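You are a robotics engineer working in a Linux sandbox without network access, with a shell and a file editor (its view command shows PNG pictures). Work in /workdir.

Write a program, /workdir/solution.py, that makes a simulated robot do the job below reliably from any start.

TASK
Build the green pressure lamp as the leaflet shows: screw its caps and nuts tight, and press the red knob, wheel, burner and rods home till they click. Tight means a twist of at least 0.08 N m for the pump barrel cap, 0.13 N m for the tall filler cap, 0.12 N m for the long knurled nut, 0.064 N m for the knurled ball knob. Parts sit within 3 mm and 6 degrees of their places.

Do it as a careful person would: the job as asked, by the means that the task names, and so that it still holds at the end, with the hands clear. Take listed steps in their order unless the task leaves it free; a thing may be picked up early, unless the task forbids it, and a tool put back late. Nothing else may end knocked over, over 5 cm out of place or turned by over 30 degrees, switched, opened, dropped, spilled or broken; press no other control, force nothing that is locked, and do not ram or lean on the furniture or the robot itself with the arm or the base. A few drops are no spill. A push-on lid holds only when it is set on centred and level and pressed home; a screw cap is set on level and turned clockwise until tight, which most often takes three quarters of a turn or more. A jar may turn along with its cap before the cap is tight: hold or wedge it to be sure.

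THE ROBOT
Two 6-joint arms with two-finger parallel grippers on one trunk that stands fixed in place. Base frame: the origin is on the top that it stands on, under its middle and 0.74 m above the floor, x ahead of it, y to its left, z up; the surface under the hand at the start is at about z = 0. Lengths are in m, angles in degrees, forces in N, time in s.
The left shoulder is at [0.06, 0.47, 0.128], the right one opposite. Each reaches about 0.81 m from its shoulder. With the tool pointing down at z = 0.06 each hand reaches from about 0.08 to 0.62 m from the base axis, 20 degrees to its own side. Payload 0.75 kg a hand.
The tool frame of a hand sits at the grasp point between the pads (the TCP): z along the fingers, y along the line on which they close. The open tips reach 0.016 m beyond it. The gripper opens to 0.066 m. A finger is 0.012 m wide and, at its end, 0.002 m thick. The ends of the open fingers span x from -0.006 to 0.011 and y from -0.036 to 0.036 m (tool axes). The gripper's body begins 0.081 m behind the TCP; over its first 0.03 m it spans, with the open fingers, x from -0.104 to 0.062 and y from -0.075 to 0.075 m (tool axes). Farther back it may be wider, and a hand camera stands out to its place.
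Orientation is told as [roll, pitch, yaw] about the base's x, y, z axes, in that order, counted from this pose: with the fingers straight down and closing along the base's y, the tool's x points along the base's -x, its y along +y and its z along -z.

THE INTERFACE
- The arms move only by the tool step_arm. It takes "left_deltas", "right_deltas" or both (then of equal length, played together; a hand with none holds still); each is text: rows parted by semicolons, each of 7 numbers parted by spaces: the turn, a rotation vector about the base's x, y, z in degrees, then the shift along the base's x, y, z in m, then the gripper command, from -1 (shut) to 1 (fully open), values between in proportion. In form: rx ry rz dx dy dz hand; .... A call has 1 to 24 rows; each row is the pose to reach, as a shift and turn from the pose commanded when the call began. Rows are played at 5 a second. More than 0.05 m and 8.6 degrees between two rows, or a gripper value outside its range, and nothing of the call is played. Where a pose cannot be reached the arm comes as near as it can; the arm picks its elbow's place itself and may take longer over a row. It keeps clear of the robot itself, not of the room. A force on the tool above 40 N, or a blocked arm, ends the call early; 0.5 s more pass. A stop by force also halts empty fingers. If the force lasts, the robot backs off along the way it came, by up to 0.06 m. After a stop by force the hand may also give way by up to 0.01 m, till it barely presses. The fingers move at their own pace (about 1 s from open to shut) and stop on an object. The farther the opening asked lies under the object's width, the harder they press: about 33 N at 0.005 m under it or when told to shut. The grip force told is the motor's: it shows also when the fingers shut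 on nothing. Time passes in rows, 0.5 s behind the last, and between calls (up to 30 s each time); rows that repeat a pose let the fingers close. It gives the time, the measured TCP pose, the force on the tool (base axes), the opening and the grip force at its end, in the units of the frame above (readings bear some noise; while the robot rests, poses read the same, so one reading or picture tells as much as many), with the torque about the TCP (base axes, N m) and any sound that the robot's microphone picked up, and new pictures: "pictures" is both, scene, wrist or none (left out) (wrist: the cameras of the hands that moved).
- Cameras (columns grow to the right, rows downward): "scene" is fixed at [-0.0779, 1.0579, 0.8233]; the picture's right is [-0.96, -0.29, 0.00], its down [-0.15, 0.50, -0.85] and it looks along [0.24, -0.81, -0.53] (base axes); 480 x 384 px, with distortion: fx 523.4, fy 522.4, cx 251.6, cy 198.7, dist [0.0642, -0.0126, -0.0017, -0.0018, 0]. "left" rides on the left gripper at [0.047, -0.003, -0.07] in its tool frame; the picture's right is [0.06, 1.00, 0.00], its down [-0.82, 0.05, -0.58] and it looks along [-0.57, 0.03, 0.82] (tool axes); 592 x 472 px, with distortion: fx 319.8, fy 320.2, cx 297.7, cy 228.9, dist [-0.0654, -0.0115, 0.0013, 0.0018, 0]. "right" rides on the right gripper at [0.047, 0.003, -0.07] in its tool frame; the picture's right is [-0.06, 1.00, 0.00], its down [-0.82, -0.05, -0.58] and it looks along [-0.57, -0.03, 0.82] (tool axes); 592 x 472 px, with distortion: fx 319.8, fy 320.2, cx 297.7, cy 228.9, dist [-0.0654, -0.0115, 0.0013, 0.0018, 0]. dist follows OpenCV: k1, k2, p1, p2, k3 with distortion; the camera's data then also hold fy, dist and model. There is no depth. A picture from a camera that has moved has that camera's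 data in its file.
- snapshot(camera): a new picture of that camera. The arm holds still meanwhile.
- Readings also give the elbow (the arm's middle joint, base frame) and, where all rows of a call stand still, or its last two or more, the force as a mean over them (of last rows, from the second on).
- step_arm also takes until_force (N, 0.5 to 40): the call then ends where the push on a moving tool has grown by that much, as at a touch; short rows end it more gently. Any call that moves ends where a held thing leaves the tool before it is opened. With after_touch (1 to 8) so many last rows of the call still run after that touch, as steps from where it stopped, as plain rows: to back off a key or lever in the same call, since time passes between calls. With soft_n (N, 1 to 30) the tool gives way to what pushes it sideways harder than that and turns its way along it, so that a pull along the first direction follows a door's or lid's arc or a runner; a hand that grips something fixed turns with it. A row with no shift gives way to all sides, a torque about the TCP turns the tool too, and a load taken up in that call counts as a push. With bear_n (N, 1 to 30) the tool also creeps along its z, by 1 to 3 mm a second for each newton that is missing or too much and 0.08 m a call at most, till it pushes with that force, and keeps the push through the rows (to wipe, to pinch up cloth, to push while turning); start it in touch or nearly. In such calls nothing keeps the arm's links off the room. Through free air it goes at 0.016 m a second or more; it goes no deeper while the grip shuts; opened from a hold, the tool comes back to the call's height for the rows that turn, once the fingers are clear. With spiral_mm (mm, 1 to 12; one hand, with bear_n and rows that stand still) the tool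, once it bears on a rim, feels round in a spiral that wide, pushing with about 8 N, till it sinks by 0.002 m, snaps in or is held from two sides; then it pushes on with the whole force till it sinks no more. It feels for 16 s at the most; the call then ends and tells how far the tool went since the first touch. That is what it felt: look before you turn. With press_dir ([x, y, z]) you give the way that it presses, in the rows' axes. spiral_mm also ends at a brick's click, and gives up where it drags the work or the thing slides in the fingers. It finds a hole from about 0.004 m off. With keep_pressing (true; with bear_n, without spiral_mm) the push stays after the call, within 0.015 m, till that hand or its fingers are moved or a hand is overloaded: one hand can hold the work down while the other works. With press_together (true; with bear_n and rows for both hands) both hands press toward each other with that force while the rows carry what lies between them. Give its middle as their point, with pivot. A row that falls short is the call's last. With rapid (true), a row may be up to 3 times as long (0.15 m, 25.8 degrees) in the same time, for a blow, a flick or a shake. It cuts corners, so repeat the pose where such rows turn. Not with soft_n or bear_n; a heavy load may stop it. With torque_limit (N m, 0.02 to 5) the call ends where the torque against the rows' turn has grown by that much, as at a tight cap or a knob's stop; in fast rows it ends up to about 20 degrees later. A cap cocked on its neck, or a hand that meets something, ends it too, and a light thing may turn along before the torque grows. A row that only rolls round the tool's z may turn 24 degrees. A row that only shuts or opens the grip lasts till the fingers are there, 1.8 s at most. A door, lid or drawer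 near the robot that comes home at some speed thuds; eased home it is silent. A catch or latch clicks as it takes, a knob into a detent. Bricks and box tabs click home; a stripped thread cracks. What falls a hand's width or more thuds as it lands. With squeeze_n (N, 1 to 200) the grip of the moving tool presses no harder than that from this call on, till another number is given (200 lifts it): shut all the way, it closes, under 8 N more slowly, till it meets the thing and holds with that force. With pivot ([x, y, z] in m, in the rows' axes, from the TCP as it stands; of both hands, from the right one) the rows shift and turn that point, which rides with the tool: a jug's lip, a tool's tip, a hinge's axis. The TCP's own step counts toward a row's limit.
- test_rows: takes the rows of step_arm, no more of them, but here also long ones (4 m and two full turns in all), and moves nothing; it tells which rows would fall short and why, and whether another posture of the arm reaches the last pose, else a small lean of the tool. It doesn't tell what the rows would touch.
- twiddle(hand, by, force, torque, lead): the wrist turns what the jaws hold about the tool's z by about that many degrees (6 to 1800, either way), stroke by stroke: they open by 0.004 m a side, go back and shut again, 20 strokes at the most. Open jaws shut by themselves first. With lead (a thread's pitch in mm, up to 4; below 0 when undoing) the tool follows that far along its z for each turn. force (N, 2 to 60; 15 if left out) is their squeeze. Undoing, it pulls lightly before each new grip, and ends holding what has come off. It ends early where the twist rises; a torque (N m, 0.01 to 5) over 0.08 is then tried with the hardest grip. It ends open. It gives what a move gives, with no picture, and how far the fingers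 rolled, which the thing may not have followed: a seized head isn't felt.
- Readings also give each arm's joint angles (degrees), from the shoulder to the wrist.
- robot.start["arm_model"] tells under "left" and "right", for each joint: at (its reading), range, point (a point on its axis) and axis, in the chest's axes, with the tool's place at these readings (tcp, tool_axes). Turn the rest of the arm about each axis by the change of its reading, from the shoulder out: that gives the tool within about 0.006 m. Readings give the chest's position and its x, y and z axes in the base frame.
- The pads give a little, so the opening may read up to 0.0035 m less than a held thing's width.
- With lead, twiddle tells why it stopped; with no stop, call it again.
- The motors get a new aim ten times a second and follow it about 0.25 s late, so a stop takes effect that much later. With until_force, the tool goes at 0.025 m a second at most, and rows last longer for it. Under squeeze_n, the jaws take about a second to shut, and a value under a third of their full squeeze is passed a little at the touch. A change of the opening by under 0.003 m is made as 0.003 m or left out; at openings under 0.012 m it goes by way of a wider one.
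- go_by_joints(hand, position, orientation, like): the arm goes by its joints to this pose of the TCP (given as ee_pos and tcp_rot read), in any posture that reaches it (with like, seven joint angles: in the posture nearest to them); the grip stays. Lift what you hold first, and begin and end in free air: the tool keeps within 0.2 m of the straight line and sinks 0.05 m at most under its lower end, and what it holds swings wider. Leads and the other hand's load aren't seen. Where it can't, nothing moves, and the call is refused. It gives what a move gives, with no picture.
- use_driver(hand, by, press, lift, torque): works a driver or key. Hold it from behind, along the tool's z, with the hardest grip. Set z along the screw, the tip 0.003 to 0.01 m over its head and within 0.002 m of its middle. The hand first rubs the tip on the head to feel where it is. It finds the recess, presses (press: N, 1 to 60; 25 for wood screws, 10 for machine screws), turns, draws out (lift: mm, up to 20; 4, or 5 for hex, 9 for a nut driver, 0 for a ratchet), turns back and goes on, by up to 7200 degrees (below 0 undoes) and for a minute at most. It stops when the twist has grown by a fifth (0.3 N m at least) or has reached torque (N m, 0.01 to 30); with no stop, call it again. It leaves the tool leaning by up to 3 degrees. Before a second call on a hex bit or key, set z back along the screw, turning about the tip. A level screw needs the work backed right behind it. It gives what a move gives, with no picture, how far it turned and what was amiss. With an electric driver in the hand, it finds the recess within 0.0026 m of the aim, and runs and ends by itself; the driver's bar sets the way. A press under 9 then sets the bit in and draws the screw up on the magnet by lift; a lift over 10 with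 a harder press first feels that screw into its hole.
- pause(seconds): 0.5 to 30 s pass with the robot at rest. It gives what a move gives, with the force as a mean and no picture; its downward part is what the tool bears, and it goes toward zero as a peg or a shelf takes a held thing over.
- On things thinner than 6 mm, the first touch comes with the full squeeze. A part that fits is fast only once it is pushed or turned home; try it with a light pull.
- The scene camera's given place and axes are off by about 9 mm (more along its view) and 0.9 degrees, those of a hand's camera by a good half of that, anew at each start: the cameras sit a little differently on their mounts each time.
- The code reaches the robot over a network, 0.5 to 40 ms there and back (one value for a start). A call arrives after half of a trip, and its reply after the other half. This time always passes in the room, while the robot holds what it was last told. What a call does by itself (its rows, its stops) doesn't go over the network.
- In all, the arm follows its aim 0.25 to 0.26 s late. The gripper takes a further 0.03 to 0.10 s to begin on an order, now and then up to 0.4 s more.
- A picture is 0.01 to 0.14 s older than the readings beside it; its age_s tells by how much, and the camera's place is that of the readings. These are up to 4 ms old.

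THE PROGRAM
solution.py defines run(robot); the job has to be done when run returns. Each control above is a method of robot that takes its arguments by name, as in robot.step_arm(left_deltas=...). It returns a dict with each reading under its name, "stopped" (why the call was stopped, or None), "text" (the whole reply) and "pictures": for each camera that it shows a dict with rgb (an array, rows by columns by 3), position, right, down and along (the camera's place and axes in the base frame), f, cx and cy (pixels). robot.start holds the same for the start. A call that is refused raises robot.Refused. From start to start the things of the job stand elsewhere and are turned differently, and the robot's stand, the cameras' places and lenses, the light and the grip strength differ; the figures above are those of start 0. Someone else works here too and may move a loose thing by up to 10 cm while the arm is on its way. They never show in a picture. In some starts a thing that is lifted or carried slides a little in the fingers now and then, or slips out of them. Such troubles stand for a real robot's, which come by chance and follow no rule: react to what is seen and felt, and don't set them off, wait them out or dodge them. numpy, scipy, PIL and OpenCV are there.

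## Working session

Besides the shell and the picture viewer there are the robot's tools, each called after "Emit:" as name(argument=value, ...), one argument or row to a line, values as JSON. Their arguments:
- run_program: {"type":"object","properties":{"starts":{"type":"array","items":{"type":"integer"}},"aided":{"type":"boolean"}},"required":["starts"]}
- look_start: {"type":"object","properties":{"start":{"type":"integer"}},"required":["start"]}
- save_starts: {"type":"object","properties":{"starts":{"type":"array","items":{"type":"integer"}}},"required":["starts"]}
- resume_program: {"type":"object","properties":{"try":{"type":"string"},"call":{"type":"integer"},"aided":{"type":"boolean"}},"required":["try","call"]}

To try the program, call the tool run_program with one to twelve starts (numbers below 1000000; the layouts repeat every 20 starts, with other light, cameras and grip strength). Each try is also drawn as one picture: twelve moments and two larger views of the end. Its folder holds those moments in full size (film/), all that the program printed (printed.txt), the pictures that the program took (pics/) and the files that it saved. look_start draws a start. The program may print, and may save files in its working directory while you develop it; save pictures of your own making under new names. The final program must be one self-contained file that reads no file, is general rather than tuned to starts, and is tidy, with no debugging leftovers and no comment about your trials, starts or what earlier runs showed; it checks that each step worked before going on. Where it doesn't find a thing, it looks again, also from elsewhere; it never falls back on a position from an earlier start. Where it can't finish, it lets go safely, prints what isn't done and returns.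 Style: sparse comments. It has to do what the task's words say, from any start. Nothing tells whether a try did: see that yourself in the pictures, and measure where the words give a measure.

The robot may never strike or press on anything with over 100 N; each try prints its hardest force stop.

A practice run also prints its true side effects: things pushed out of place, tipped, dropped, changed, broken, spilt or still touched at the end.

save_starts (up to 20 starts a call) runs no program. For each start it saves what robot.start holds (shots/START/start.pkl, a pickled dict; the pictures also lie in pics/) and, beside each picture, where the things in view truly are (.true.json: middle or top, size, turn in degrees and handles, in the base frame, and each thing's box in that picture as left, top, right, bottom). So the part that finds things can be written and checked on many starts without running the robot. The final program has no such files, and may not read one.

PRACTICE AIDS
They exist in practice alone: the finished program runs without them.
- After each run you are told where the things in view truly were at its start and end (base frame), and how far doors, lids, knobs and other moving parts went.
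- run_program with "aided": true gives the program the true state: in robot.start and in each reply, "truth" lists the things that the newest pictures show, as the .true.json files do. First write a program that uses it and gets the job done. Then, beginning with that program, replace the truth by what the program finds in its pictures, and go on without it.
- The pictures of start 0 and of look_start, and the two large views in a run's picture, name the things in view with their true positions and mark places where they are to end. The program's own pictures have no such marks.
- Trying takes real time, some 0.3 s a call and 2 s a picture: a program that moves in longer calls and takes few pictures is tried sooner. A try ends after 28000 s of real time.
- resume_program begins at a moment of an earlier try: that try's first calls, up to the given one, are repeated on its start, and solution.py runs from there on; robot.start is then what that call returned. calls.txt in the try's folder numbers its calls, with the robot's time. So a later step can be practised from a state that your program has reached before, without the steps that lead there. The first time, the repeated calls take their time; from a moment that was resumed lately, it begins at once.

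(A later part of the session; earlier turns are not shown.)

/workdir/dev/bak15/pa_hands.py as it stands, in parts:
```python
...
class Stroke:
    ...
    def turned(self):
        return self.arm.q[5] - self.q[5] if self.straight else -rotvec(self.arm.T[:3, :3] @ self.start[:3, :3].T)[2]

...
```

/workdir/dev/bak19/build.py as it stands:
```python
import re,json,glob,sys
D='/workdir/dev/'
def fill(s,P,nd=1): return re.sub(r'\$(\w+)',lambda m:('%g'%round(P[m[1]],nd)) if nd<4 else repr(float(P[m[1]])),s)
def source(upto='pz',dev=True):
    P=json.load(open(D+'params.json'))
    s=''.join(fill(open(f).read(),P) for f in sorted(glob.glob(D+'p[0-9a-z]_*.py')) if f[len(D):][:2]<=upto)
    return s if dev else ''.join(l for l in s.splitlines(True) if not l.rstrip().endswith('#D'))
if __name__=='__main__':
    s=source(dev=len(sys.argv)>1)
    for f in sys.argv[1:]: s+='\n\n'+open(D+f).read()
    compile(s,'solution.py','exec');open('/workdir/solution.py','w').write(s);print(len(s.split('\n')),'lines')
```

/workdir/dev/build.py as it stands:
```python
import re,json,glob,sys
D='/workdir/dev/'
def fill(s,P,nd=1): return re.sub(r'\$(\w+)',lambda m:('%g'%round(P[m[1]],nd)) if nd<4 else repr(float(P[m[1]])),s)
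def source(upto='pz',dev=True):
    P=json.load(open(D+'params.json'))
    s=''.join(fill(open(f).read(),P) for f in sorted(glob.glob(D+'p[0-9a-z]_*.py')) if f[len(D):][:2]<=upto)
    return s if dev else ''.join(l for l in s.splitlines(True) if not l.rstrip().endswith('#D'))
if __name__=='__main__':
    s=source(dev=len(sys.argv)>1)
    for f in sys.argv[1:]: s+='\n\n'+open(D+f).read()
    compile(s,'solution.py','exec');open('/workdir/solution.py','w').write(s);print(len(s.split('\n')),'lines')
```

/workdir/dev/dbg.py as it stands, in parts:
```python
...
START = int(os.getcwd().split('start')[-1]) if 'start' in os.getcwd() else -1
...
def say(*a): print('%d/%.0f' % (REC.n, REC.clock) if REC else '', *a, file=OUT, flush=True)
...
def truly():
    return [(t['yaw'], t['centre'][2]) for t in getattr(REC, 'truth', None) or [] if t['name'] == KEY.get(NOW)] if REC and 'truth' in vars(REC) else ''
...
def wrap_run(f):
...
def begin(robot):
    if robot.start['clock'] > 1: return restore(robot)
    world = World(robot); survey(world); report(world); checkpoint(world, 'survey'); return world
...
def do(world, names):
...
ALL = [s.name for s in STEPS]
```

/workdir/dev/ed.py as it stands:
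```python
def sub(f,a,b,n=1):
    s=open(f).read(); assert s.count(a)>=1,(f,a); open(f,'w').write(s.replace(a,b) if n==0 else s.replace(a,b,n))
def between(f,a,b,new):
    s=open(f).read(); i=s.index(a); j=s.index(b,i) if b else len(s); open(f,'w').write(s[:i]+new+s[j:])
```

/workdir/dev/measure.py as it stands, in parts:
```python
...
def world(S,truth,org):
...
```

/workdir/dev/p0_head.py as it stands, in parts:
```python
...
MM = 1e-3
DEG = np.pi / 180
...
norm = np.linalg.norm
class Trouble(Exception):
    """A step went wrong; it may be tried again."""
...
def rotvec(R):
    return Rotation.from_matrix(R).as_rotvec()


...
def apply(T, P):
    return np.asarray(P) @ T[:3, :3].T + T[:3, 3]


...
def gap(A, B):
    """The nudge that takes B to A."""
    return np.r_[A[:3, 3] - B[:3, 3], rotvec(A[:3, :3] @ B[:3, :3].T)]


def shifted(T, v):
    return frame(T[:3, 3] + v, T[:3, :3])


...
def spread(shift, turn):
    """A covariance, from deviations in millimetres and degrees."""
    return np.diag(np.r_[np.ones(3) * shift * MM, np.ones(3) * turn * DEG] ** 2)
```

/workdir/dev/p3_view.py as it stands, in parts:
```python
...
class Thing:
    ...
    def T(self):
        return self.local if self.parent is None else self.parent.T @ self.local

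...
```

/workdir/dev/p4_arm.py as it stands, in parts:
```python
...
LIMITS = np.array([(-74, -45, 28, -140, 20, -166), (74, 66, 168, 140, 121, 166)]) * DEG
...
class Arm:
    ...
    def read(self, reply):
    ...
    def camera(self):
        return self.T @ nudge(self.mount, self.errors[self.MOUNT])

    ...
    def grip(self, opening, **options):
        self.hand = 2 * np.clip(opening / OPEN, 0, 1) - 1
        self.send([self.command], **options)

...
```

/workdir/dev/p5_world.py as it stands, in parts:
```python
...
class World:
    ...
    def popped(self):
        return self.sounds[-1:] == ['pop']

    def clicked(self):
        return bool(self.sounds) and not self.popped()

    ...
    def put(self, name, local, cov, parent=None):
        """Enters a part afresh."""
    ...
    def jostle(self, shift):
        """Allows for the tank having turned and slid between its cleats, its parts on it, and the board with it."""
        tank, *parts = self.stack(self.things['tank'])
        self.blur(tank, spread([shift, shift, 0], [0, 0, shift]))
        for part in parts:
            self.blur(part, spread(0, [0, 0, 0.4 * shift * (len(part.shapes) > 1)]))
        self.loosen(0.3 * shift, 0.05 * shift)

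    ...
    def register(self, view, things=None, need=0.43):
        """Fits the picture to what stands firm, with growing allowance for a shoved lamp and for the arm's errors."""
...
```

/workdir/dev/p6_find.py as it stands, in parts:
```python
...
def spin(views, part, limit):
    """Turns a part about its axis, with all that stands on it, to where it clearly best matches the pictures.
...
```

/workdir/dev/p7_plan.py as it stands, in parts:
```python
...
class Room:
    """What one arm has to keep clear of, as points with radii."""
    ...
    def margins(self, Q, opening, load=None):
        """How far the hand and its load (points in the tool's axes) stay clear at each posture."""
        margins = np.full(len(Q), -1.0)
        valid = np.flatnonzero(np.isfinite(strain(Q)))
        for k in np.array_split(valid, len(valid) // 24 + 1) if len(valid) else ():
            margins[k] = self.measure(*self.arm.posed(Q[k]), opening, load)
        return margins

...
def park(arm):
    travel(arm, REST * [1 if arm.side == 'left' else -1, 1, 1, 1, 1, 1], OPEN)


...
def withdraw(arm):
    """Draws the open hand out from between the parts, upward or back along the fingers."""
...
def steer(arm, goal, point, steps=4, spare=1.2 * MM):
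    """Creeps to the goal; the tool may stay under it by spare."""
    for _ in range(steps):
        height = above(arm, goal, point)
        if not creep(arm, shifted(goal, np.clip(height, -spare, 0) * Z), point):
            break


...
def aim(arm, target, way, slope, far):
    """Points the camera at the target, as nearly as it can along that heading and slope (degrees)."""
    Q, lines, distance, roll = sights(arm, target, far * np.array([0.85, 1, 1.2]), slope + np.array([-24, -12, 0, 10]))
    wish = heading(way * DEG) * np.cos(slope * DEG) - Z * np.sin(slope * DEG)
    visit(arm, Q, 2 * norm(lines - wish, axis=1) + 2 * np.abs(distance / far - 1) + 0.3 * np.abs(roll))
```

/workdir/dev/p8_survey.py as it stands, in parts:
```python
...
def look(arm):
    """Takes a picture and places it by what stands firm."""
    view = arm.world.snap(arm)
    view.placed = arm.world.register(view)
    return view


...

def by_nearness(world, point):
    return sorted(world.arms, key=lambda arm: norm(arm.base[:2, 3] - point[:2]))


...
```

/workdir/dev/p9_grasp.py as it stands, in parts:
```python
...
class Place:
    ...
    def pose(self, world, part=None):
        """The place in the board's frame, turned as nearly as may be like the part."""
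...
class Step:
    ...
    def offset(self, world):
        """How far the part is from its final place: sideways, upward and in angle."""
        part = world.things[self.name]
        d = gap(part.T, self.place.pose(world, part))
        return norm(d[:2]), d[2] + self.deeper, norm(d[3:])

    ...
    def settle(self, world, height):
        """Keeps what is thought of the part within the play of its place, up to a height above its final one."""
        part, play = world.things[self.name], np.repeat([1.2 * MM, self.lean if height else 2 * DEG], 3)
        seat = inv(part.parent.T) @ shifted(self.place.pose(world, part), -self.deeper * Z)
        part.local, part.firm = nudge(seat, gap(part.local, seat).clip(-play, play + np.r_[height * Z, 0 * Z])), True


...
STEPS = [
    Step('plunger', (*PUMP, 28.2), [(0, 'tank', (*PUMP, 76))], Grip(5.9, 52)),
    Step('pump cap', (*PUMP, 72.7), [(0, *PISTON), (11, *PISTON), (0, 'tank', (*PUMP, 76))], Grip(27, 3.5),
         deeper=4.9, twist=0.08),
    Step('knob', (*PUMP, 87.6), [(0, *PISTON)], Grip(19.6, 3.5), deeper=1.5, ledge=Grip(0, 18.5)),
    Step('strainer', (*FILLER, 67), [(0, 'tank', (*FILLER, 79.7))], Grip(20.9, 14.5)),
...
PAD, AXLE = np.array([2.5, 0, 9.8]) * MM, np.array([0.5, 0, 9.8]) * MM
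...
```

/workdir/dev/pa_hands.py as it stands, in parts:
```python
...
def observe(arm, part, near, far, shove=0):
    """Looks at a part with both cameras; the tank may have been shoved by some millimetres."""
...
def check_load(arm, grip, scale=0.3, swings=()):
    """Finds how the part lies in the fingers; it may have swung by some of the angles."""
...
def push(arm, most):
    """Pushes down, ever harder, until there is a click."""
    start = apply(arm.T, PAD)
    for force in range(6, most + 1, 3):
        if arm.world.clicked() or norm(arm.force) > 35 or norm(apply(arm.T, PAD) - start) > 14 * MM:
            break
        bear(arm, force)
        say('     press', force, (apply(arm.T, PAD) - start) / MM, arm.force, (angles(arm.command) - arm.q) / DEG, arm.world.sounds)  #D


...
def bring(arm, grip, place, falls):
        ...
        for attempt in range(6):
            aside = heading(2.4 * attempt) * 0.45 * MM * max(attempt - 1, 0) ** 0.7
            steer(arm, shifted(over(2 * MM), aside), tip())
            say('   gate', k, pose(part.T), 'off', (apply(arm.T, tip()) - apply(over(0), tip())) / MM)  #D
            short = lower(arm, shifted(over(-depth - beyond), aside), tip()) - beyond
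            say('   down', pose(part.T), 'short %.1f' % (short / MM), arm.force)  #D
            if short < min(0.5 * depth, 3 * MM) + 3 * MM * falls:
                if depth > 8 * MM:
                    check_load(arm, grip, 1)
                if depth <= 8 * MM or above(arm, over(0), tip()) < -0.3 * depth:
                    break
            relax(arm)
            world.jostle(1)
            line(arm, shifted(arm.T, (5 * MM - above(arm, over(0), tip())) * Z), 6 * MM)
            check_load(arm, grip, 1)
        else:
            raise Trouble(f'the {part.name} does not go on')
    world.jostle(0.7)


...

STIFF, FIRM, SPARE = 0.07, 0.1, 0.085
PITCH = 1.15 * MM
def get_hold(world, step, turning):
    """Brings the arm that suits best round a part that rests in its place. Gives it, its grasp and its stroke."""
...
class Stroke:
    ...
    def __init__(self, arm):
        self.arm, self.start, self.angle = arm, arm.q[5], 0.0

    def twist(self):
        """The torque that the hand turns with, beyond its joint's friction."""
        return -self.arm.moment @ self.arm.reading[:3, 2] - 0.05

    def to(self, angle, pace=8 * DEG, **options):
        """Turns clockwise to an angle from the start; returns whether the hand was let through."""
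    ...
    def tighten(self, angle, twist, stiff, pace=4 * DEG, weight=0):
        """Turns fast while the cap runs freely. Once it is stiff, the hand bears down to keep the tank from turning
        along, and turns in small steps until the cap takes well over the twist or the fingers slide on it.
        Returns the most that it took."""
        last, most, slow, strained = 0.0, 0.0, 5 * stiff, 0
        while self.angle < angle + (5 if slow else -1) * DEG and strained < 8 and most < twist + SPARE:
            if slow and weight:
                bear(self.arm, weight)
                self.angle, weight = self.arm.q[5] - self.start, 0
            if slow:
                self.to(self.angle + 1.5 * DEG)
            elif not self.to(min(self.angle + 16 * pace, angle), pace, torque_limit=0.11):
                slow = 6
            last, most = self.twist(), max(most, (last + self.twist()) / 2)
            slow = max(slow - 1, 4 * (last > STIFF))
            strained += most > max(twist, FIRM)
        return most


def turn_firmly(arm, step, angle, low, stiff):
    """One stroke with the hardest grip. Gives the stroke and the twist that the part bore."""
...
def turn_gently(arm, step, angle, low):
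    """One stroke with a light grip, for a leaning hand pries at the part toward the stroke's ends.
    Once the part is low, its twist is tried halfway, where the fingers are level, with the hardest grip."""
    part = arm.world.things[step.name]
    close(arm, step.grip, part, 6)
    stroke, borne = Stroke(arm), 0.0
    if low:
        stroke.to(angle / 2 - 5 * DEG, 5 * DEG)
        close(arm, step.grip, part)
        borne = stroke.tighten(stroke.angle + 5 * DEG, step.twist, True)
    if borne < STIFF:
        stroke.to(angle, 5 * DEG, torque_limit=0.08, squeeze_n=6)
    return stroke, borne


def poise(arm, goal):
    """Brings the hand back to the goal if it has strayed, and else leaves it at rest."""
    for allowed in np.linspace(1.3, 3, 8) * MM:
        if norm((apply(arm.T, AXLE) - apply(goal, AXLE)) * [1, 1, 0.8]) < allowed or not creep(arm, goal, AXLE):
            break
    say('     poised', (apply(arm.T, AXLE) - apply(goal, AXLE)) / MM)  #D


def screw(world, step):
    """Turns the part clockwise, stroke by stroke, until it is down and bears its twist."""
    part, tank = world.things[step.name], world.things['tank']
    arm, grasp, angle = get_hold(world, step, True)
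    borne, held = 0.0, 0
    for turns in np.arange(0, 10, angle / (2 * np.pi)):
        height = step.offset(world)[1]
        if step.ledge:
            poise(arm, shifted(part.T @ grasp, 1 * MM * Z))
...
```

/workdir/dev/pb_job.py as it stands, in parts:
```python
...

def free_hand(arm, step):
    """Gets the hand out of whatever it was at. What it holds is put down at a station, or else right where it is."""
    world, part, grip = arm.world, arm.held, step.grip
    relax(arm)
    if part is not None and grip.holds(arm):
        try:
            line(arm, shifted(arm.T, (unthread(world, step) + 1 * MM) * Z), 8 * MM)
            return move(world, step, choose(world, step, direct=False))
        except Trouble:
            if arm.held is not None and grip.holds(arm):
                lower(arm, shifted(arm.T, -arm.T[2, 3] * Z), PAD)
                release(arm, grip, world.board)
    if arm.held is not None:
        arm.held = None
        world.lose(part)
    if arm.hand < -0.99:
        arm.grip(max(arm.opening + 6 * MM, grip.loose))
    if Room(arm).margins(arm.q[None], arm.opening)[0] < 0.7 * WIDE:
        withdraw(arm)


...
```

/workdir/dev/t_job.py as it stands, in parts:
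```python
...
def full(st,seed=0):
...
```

```bash
cd /workdir/dev; cat > /tmp/e.py <<'E'
from ed import *
f='pa_hands.py'
sub(f,'''        if arm.world.clicked() or norm(arm.force) > 35 or norm(apply(arm.T, PAD) - start) > 14 * MM:
''','''        if arm.world.clicked() or norm(arm.force) > 35 or norm((apply(arm.T, PAD) - start) * [1, 1, 0.4]) > 5.5 * MM:
''')
sub(f,'''            check_load(arm, grip, 1)
        else:
''','''            check_load(arm, grip, 1)
            if len(world.things[guide].shapes) > 1 and spin([arm.other.view, arm.view], world.things[guide], 8):
                world.jostle(2)
                check_load(arm, grip)
        else:
''')
sub(f,'STIFF, FIRM, SPARE = 0.07, 0.1, 0.085','STIFF, FIRM, SPARE, PRY = 0.07, 0.1, 0.085, 0.06')
sub(f,'''        self.arm, self.start, self.angle = arm, arm.q[5], 0.0
''','''        self.arm, self.start, self.angle, self.hub = arm, arm.q[5], 0.0, apply(arm.T, AXLE)

    def cranks(self):
        """Whether the hand is being pushed aside, as by a cap that it holds off centre."""
        return norm((apply(self.arm.T, AXLE) - self.hub)[:2]) > 5 * MM
''')
sub(f,'''            elif not self.to(min(self.angle + 16 * pace, angle), pace, torque_limit=0.11):
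                slow = 6
            last, most = self.twist(), max(most, (last + self.twist()) / 2)
''','''            elif not self.to(min(self.angle + min(16 * pace, 90 * DEG), angle), pace, torque_limit=0.11):
                slow = 6
            if self.cranks():
                break
            last, most = self.twist(), max(most, (last + self.twist()) / 2)
''')
sub(f,'''    Once the part is low, its twist is tried halfway, where the fingers are level, with the hardest grip."""''',
'''    Once the part is low, its twist is tried halfway, where the fingers are level, with the hardest grip;
    some of what is felt then is still prying."""''')
sub(f,'''        borne = stroke.tighten(stroke.angle + 5 * DEG, step.twist, True)
''','''        borne = stroke.tighten(stroke.angle + 5 * DEG, step.twist + PRY, True) - PRY
''')
a=open(f).read()
i=a.index('def screw(')
a=a[:i]+'''def open_wide(arm, grip, Q):
    """Opens as far as leaves most room at the postures: a finger that rubs on a cap drags the tank about."""
    room, openings = Room(arm), grip.loose + np.arange(4) * 4 * MM
    arm.grip(max(openings, key=lambda opening: room.margins(Q, opening).min() + opening / 10))
    say('   widened %.1f' % (arm.opening / MM), np.array([room.margins(Q, opening).min() / MM for opening in openings]))  #D


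def screw(world, step):
    """Turns the part clockwise, stroke by stroke, until it is down and bears its twist."""
    part, tank = world.things[step.name], world.things['tank']
    arm, grasp, angle = get_hold(world, step, True)
    borne, held = 0.0, 0

    def follow(shove):
        seen = observe(arm, part, spread([0.2, 0.2, 0.6], [0.3, 0.3, 0]), spread([1, 1, 2], [1, 1, 0]), shove)
        step.settle(world, step.deeper)
        return seen

    for turns in np.arange(0, 10, angle / (2 * np.pi)):
        height = step.offset(world)[1]
        if step.ledge:
            poise(arm, shifted(part.T @ grasp, 1 * MM * Z))
            stroke, borne = turn_gently(arm, step, angle, height < 0.8 * MM or turns > 6.5)
            arm.grip(step.grip.loose)
        else:
            stroke, borne = turn_firmly(arm, step, angle, height < 1.4 * MM, borne > STIFF)
            open_wide(arm, step.grip, np.linspace(arm.q, np.r_[arm.q[:5], stroke.start], 9))
        world.fixed.add(step.name)
        held = (held + (borne > max(step.twist, FIRM))) * (borne > STIFF)
        tight = held == 3 or borne > step.twist + SPARE
        part.local = shifted(part.local, -PITCH * stroke.angle / (2 * np.pi) * Z * (step.offset(world)[1] > 0))
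        seen = follow(1 if step.ledge else 1 + (borne > STIFF or stroke.cranks()))
        say('   stroke', tight, 'borne %.2f' % borne, pose(part.local), 'tank', pose(tank.T), truly())  #D
        if tight or world.popped() or not seen:
            break
        aside = (apply(part.T @ grasp, AXLE) - apply(arm.T, AXLE)) * [1, 1, 0]
        if norm(aside) > 2.5 * MM:
            say('   astray', aside / MM)  #D
            steer(arm, shifted(arm.T, aside), AXLE, 3)
        stroke.to(0, 22 * DEG)
        if norm(aside) > 2.5 * MM:
            follow(1)
        if not step.ledge:
            # The tank creeps along with the cap; gripping a little to one side draws it back.
            back = np.cross(part.T[:3, 3] - tank.T[:3, 3], Z) * np.clip(rotvec(tank.T[:3, :3])[2] / 4, -DEG, DEG)
            steer(arm, shifted(part.T @ grasp, back - 1 * MM * Z), AXLE, 3)
    open_wide(arm, step.grip, arm.q[None])
    withdraw(arm)
    observe(arm, part, spread(0.5, 0.5), spread([1, 1, 2], 1), 1.5)
    if world.popped():
        raise Trouble(f'what the {part.name} is screwed to has come loose')
    if not tight or step.offset(world)[1] > 2 * MM:
        raise Trouble(f'the {part.name} is not tight')
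'''
open(f,'w').write(a)

f='p8_survey.py'
sub(f,'''def by_nearness(''','''def review(world):
    """Looks at the lamp afresh from both sides, in case it has been turned."""
    tank, views = world.things['tank'], []
    for arm, side in ((world.left, 1), (world.right, -1)):
        aim(arm, np.array([0, 0.03 * side, 0.08]), -70 * side, 36, 0.28)
        views.append(look(arm))
    if spin(views, tank, 180):
        world.jostle(3)
        for view in views:
            world.register(view)


def by_nearness(''')
f='pb_job.py'
sub(f,'''                    free_hand(arm, step)
''','''                    free_hand(arm, step)
            if world.setbacks % 2 == 0 and not any(arm.held for arm in world.arms):
                with contextlib.suppress(*world.troubles):
                    review(world)
''')
E
python /tmp/e.py; grep -n "def \(__bool__\|__len__\)" p*.py; cat t_job.py | head -80
```

```text
from t_plan import *
import off,traceback
G=vars(off);LOUD=[]
def say_(*a):
    s=' '.join(map(str,a))
    if any(k in s for k in('plan','hold','TROUBLE','watch')): LOUD.append(s)
G['say']=say_;G['traceback']=traceback
B0=frame(np.array([68.6,-194,16.9])*MM,rot(np.array([-46.5,-53.2,-16.7])*DEG));C0=np.array([14,-138,0])*MM
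def full(st,seed=0):
    rb,w=mkworld(st);tr=truth_of(st);o=origin(tr);rnd=np.random.default_rng(st+100*seed)
    for a in w.arms: a.view=View(rb.start['pictures'][a.side],a.camera(),a.wood);a.view.arm=a
    for n,T in HOMES.items(): w.put(n,T,spread(1,1))
    for n in ZONES:
        c=np.array(tr[n]['centre'])-o if n in tr else np.array([-.16,-.04,0]) if n=='ball' else np.array([-.18,-.12,.01])
        if n=='burner':
            if tr[n]['tilt']>10: w.put(n,frame(c*[1,1,0],rot(Z*(tr[n]['yaw']+130)*DEG))@shifted(B0,-C0),spread(1,1))
        elif n=='nut':
            R=rot(Z*rnd.uniform(0,6.3))@rot(Y*90*DEG);c[2]=floor(c)+.0103;w.put(n,frame(c-R@Z*.015,R),spread(1,1))
        else:
            if n=='ball':
                O=np.vstack([apply(t.T,t.cloud) for t in list(w.things.values())[1:]])
                while 1:
                    c=np.r_[rnd.uniform(-.2,-.15),rnd.uniform(-.29,-.02),0]
                    if norm(O[:,:2]-c[:2],axis=1).min()>.035: break
            w.put(n,frame(np.r_[c[:2],floor(c)]),spread(1,1))
    return rb,w
S={}
def look_(arm): arm.view.T=arm.camera();return arm.view
G["spin"]=lambda *a:None
def observe_(arm,part,*a):
    if part is not arm.held and 'T' in S:
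        part.local=inv(part.parent.T)@S.pop('T')
    return True
_move,_press,_screw=move,press,screw
def move_(w,step,plan):
    _rel=G['release']
    def rel(arm,grip,host):
        S['T']=shifted(plan.place.pose(w,arm.held),-step.deeper*Z*(step.falls and plan.place is step.place));_rel(arm,grip,host)
    G['release']=rel
    try:_move(w,step,plan)
    finally:G['release']=_rel
def press_(w,step):
    w.sounds.append('snap');S['T']=shifted(w.things[step.name].T,-step.deeper*Z);_press(w,step)
def screw_(w,step):
    S['n']=0;S['T']=shifted(w.things[step.name].T,-step.deeper*Z);_screw(w,step)
def run_(s,angle,*a):
    s.to(angle);S['n']+=1;return 1.0*(S['n']>1)
def inspect_(w,part):
    _p=G['which_way'];G['which_way']=lambda p,*a:(p.T,.8,True)
    try:_inspect(w,part)
    finally:G['which_way']=_p
_inspect=inspect
_grip=Arm.grip
def push_(arm,most): pass
G['push']=push_
def grip_(s,o,**k): _grip(s,o or S['width'],**k)
def close_(arm,grip,part,sq=200): S['width']=max(grip.width,1e-4);arm.grip(0)
G.update(look=look_,observe=observe_,track=lambda *a:True,move=move_,press=press_,screw=screw_,inspect=inspect_,close=close_)
Arm.grip=grip_;Stroke.tighten=run_
if __name__=='__main__':
  verbose='-v' in sys.argv
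  for st in map(int,[a for a in sys.argv[1:] if a!='-v']):
    rb,w=full(st%20,st//20);T0=time.process_time()
    for a,y in((w.left,170),(w.right,-250)): aim(a,np.array([0,y,15])*MM,0,65,.3)
    out=[]
    for step in STEPS:
        t0=time.process_time();LOUD.clear();r0=rb.rows
        ok=build_in(w,step)
        P=[s for s in LOUD if 'plan' in s]
        if len(P)>1 or not ok or float(P[0].split('cost ')[1].split()[0])>6: out.append('%s%s[%s]'%(step.name,'' if ok else '!!!',' '.join(s.split(' to ')[0].split()[-1][0]+s.split('cost ')[1].split()[0] for s in P)))
        if verbose or not ok: print(step.name,*LOUD[:12],sep='\n',flush=True)
    for a in w.arms: park(a)
    print('START',st,'%.0fs'%(time.process_time()-T0),' '.join(out),flush=True)Traceback (most recent call last):
  File "/tmp/e.py", line 1, in <module>
    from ed import *
ModuleNotFoundError: No module named 'ed'
```

```bash
cd /workdir/dev; python - <<'E'
s=open('/tmp/e.py').read()
s=s.replace("""    room, openings = Room(arm), grip.loose + np.arange(4) * 4 * MM
""","""    room, openings, Q = Room(arm), grip.loose + np.arange(4) * 4 * MM, np.clip(Q, LIMITS[0] + DEG, LIMITS[1] - DEG)
""")
s=s.replace("""            open_wide(arm, step.grip, np.linspace(arm.q, np.r_[arm.q[:5], stroke.start], 9))
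""","""            open_wide(arm, step.grip, [*np.linspace(arm.q, np.r_[arm.q[:5], stroke.start], 9), posture])
""")
s=s.replace("""        height = step.offset(world)[1]
        if step.ledge:""","""        height, posture = step.offset(world)[1], arm.q
        if step.ledge:""")
s=s.replace("open_wide(arm, step.grip, arm.q[None])","open_wide(arm, step.grip, [arm.q])")
open('/tmp/e.py','w').write(s)
E
PYTHONPATH=$PYTHONPATH:. python /tmp/e.py && sed -i 's/^G\["spin"\]=lambda \*a:None/G["spin"]=lambda *a:0/' t_job.py && OMP_NUM_THREADS=1 timeout 500 python t_job.py 0 2>&1 | tail -8; sed -n 48,102p p7_plan.py
```

```text
START 0 75s nut[r2.3 r3.8] rod 1[l1.4 r2.8]
                       (np.linspace(joints[1:3], joints[2:4], 12).reshape(-1, 3), 0.055)]
        self.strict = sum(len(points) for points, _ in groups)
        groups += [(apply(t.T, t.cloud), 0) for t in close]
        self.points = np.vstack([points for points, _ in groups]).astype(np.float32)
        self.radii = np.concatenate([np.full(len(points), radius) for points, radius in groups])
        self.tree = cKDTree(self.points)

    def margins(self, Q, opening, load=None):
        """How far the hand and its load (points in the tool's axes) stay clear at each posture."""
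        margins = np.full(len(Q), -1.0)
        valid = np.flatnonzero(np.isfinite(strain(Q)))
        for k in np.array_split(valid, len(valid) // 24 + 1) if len(valid) else ():
            margins[k] = self.measure(*self.arm.posed(Q[k]), opening, load)
        return margins

    def measure(self, T, joints, opening, load):
        t, R = T[:, None, :3, 3], T[:, :3, :3]
        corners = np.vstack([h.corners for h in HAND] +
                            [h.corners + side * Y * opening / 2 for side in (-1, 1) for h in FINGERS[side]])
        corners = corners @ R.swapaxes(1, 2) + t
        out = corners[..., 2] - floor(corners)
        out[:, -32:] += 4 * MM * (out[:, -32:] > 1.2 * MM) * (self.strict < len(self.points))
        out = np.minimum(out.min(1), 0.04)
        out = np.minimum.reduce([out, joints[:, 2, 1] + 0.53, joints[:, 3, 2] - 0.07, 0.21 - joints[:, 3, 0]])
        near = np.flatnonzero(((self.points > corners.min((0, 1)) - 0.08) & (self.points < corners.max((0, 1)) + 0.08)).all(1))
        local = (self.points[near] - t.astype(np.float32)) @ R.astype(np.float32)
        local[..., 1] = np.abs(local[..., 1])
        pose, k = np.nonzero((np.abs(local + np.float32([0.02, 0, 0.11])) < np.float32([0.15, 0.13, 0.17])).all(2))
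        p, k = local[pose, k], near[k]
        far = np.minimum.reduce([(hull.planes[:, :3] @ (p - shift).T + hull.planes[:, 3:]).max(0) - spare
                                 for hulls, shift, spare in ((HAND, 0, 3 * MM), (FINGERS[1], Y * opening / 2, 0))
                                 for hull in hulls]) - self.radii[k]
        np.minimum.at(out, pose, far + 5 * MM * (k >= self.strict) * (far > 0.7 * MM))
        links = np.linspace(joints[:, 2], joints[:, 3], 6, axis=1)
        groups = [(links, 0.045)] + ([] if load is None else [(load @ R.swapaxes(1, 2) + t, 0)])
        for points, radius in groups:
            far, k = self.tree.query(points, distance_upper_bound=radius + 0.05)
            far = np.minimum(far - self.radii[k % len(self.radii)], points[..., 2] - floor(points))
            out = np.minimum(out, far.min(1) - radius)
        return out

    def route(self, goal, opening, wide=WIDE):
        """A clear joint path from where the arm is: two random trees grow until they meet, then corners are cut."""
        arm = self.arm
        load = None if arm.held is None else apply(arm.held.local, arm.held.outline)
        ends = np.array([arm.q, goal]).clip(LIMITS[0] + 1e-3, LIMITS[1] - 1e-3)
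        tight, tips = np.maximum(self.margins(ends, opening, load), -10 * MM), arm.posed(ends)[0][:, :3, 3]
        if not (np.abs(ends[1] - goal).max() < 3 * DEG and tight[1] > -1 * MM):
            raise Trouble(f'the {arm.side} arm has no room where it is to go')

        def leg(a, b):
            """The straight way from a toward b, as far as it is clear; near the ends it may be as tight as they are."""
            Q = np.linspace(a, b, 2 + int(norm((b - a) * [0.7, 0.7, 0.5, 0.3, 0.3, 0.12]) / 0.008))
            away = norm(arm.posed(Q)[0][:, None, :3, 3] - tips, axis=2)
            need = np.minimum((tight - 1.5 * MM + 0.25 * np.maximum(away - 2 * np.abs(tight), 0)).min(1), wide)
```

```bash
cd /workdir/dev; cat > exp10.py <<'E'
TRIES = 7
LIMIT = 3200
def run(robot):
    world = begin(robot)
    for names in (ALL[:6], ALL[6:16], ALL[16:19], ALL[19:]):
        if not do(world, names): break
        if names[-1] != 'ball' and START % 2:
            tank = world.things['tank']; say('STEP review')
            try:
                before = tank.local; review(world); say('REVIEW', names[-1], pose(before), pose(tank.local))
                if norm(gap(before, tank.local)[3:]) > 4 * DEG: tank.local = before
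            except world.troubles as e: say('REVIEW failed', e)
    for a in world.arms: park(a)
run = wrap_run(run)
E
python - <<'E'
from off import *
print([s.name for s in STEPS][5],[s.name for s in STEPS][15],[s.name for s in STEPS][18:])
E
cat > /tmp/v.py <<'E'
from t_job import *
for st in (0,1,4,7):
    rb,w=full(st)
    for a,y in((w.left,170),(w.right,-250)): aim(a,np.array([0,y,15])*MM,0,65,.3)
    for s in STEPS[:19]:
        w.put(s.name,shifted(s.place.local,-s.deeper*Z),spread(1,1),w.things['tank']).firm=True
    t=time.time();review(w)
    print(st,time.time()-t,[pose(a.camera()) for a in w.arms],[(a.camera()[:3,2]).round(2) for a in w.arms])
E
OMP_NUM_THREADS=1 PYTHONPATH=$PYTHONPATH:. python /tmp/v.py; python build.py dbg.py exp10.py
```

```text
filler cap rod 4 ['hood', 'ball']
0 0.10269379615783691 ['(-59.5 250.9 245.9|106.1 18.0 10.5)', '(-58.0 -249.0 239.8|23.8 137.6 99.8)'] [array([ 0.28, -0.91, -0.3 ]), array([ 0.28,  0.91, -0.32])]
1 0.10185384750366211 ['(-59.8 250.9 246.8|106.2 17.9 10.6)', '(-57.9 -249.1 239.1|24.0 137.6 99.7)'] [array([ 0.28, -0.91, -0.3 ]), array([ 0.28,  0.91, -0.32])]
4 0.10126423835754395 ['(-59.5 251.2 247.6|106.1 17.8 10.5)', '(-58.0 -249.2 239.7|24.0 137.5 100.0)'] [array([ 0.28, -0.91, -0.3 ]), array([ 0.28,  0.91, -0.31])]
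7 0.10050344467163086 ['(-59.4 251.2 247.0|106.2 17.9 10.3)', '(-58.1 -249.1 240.3|24.0 137.5 99.7)'] [array([ 0.28, -0.91, -0.3 ]), array([ 0.28,  0.91, -0.32])]
2470 lines
```

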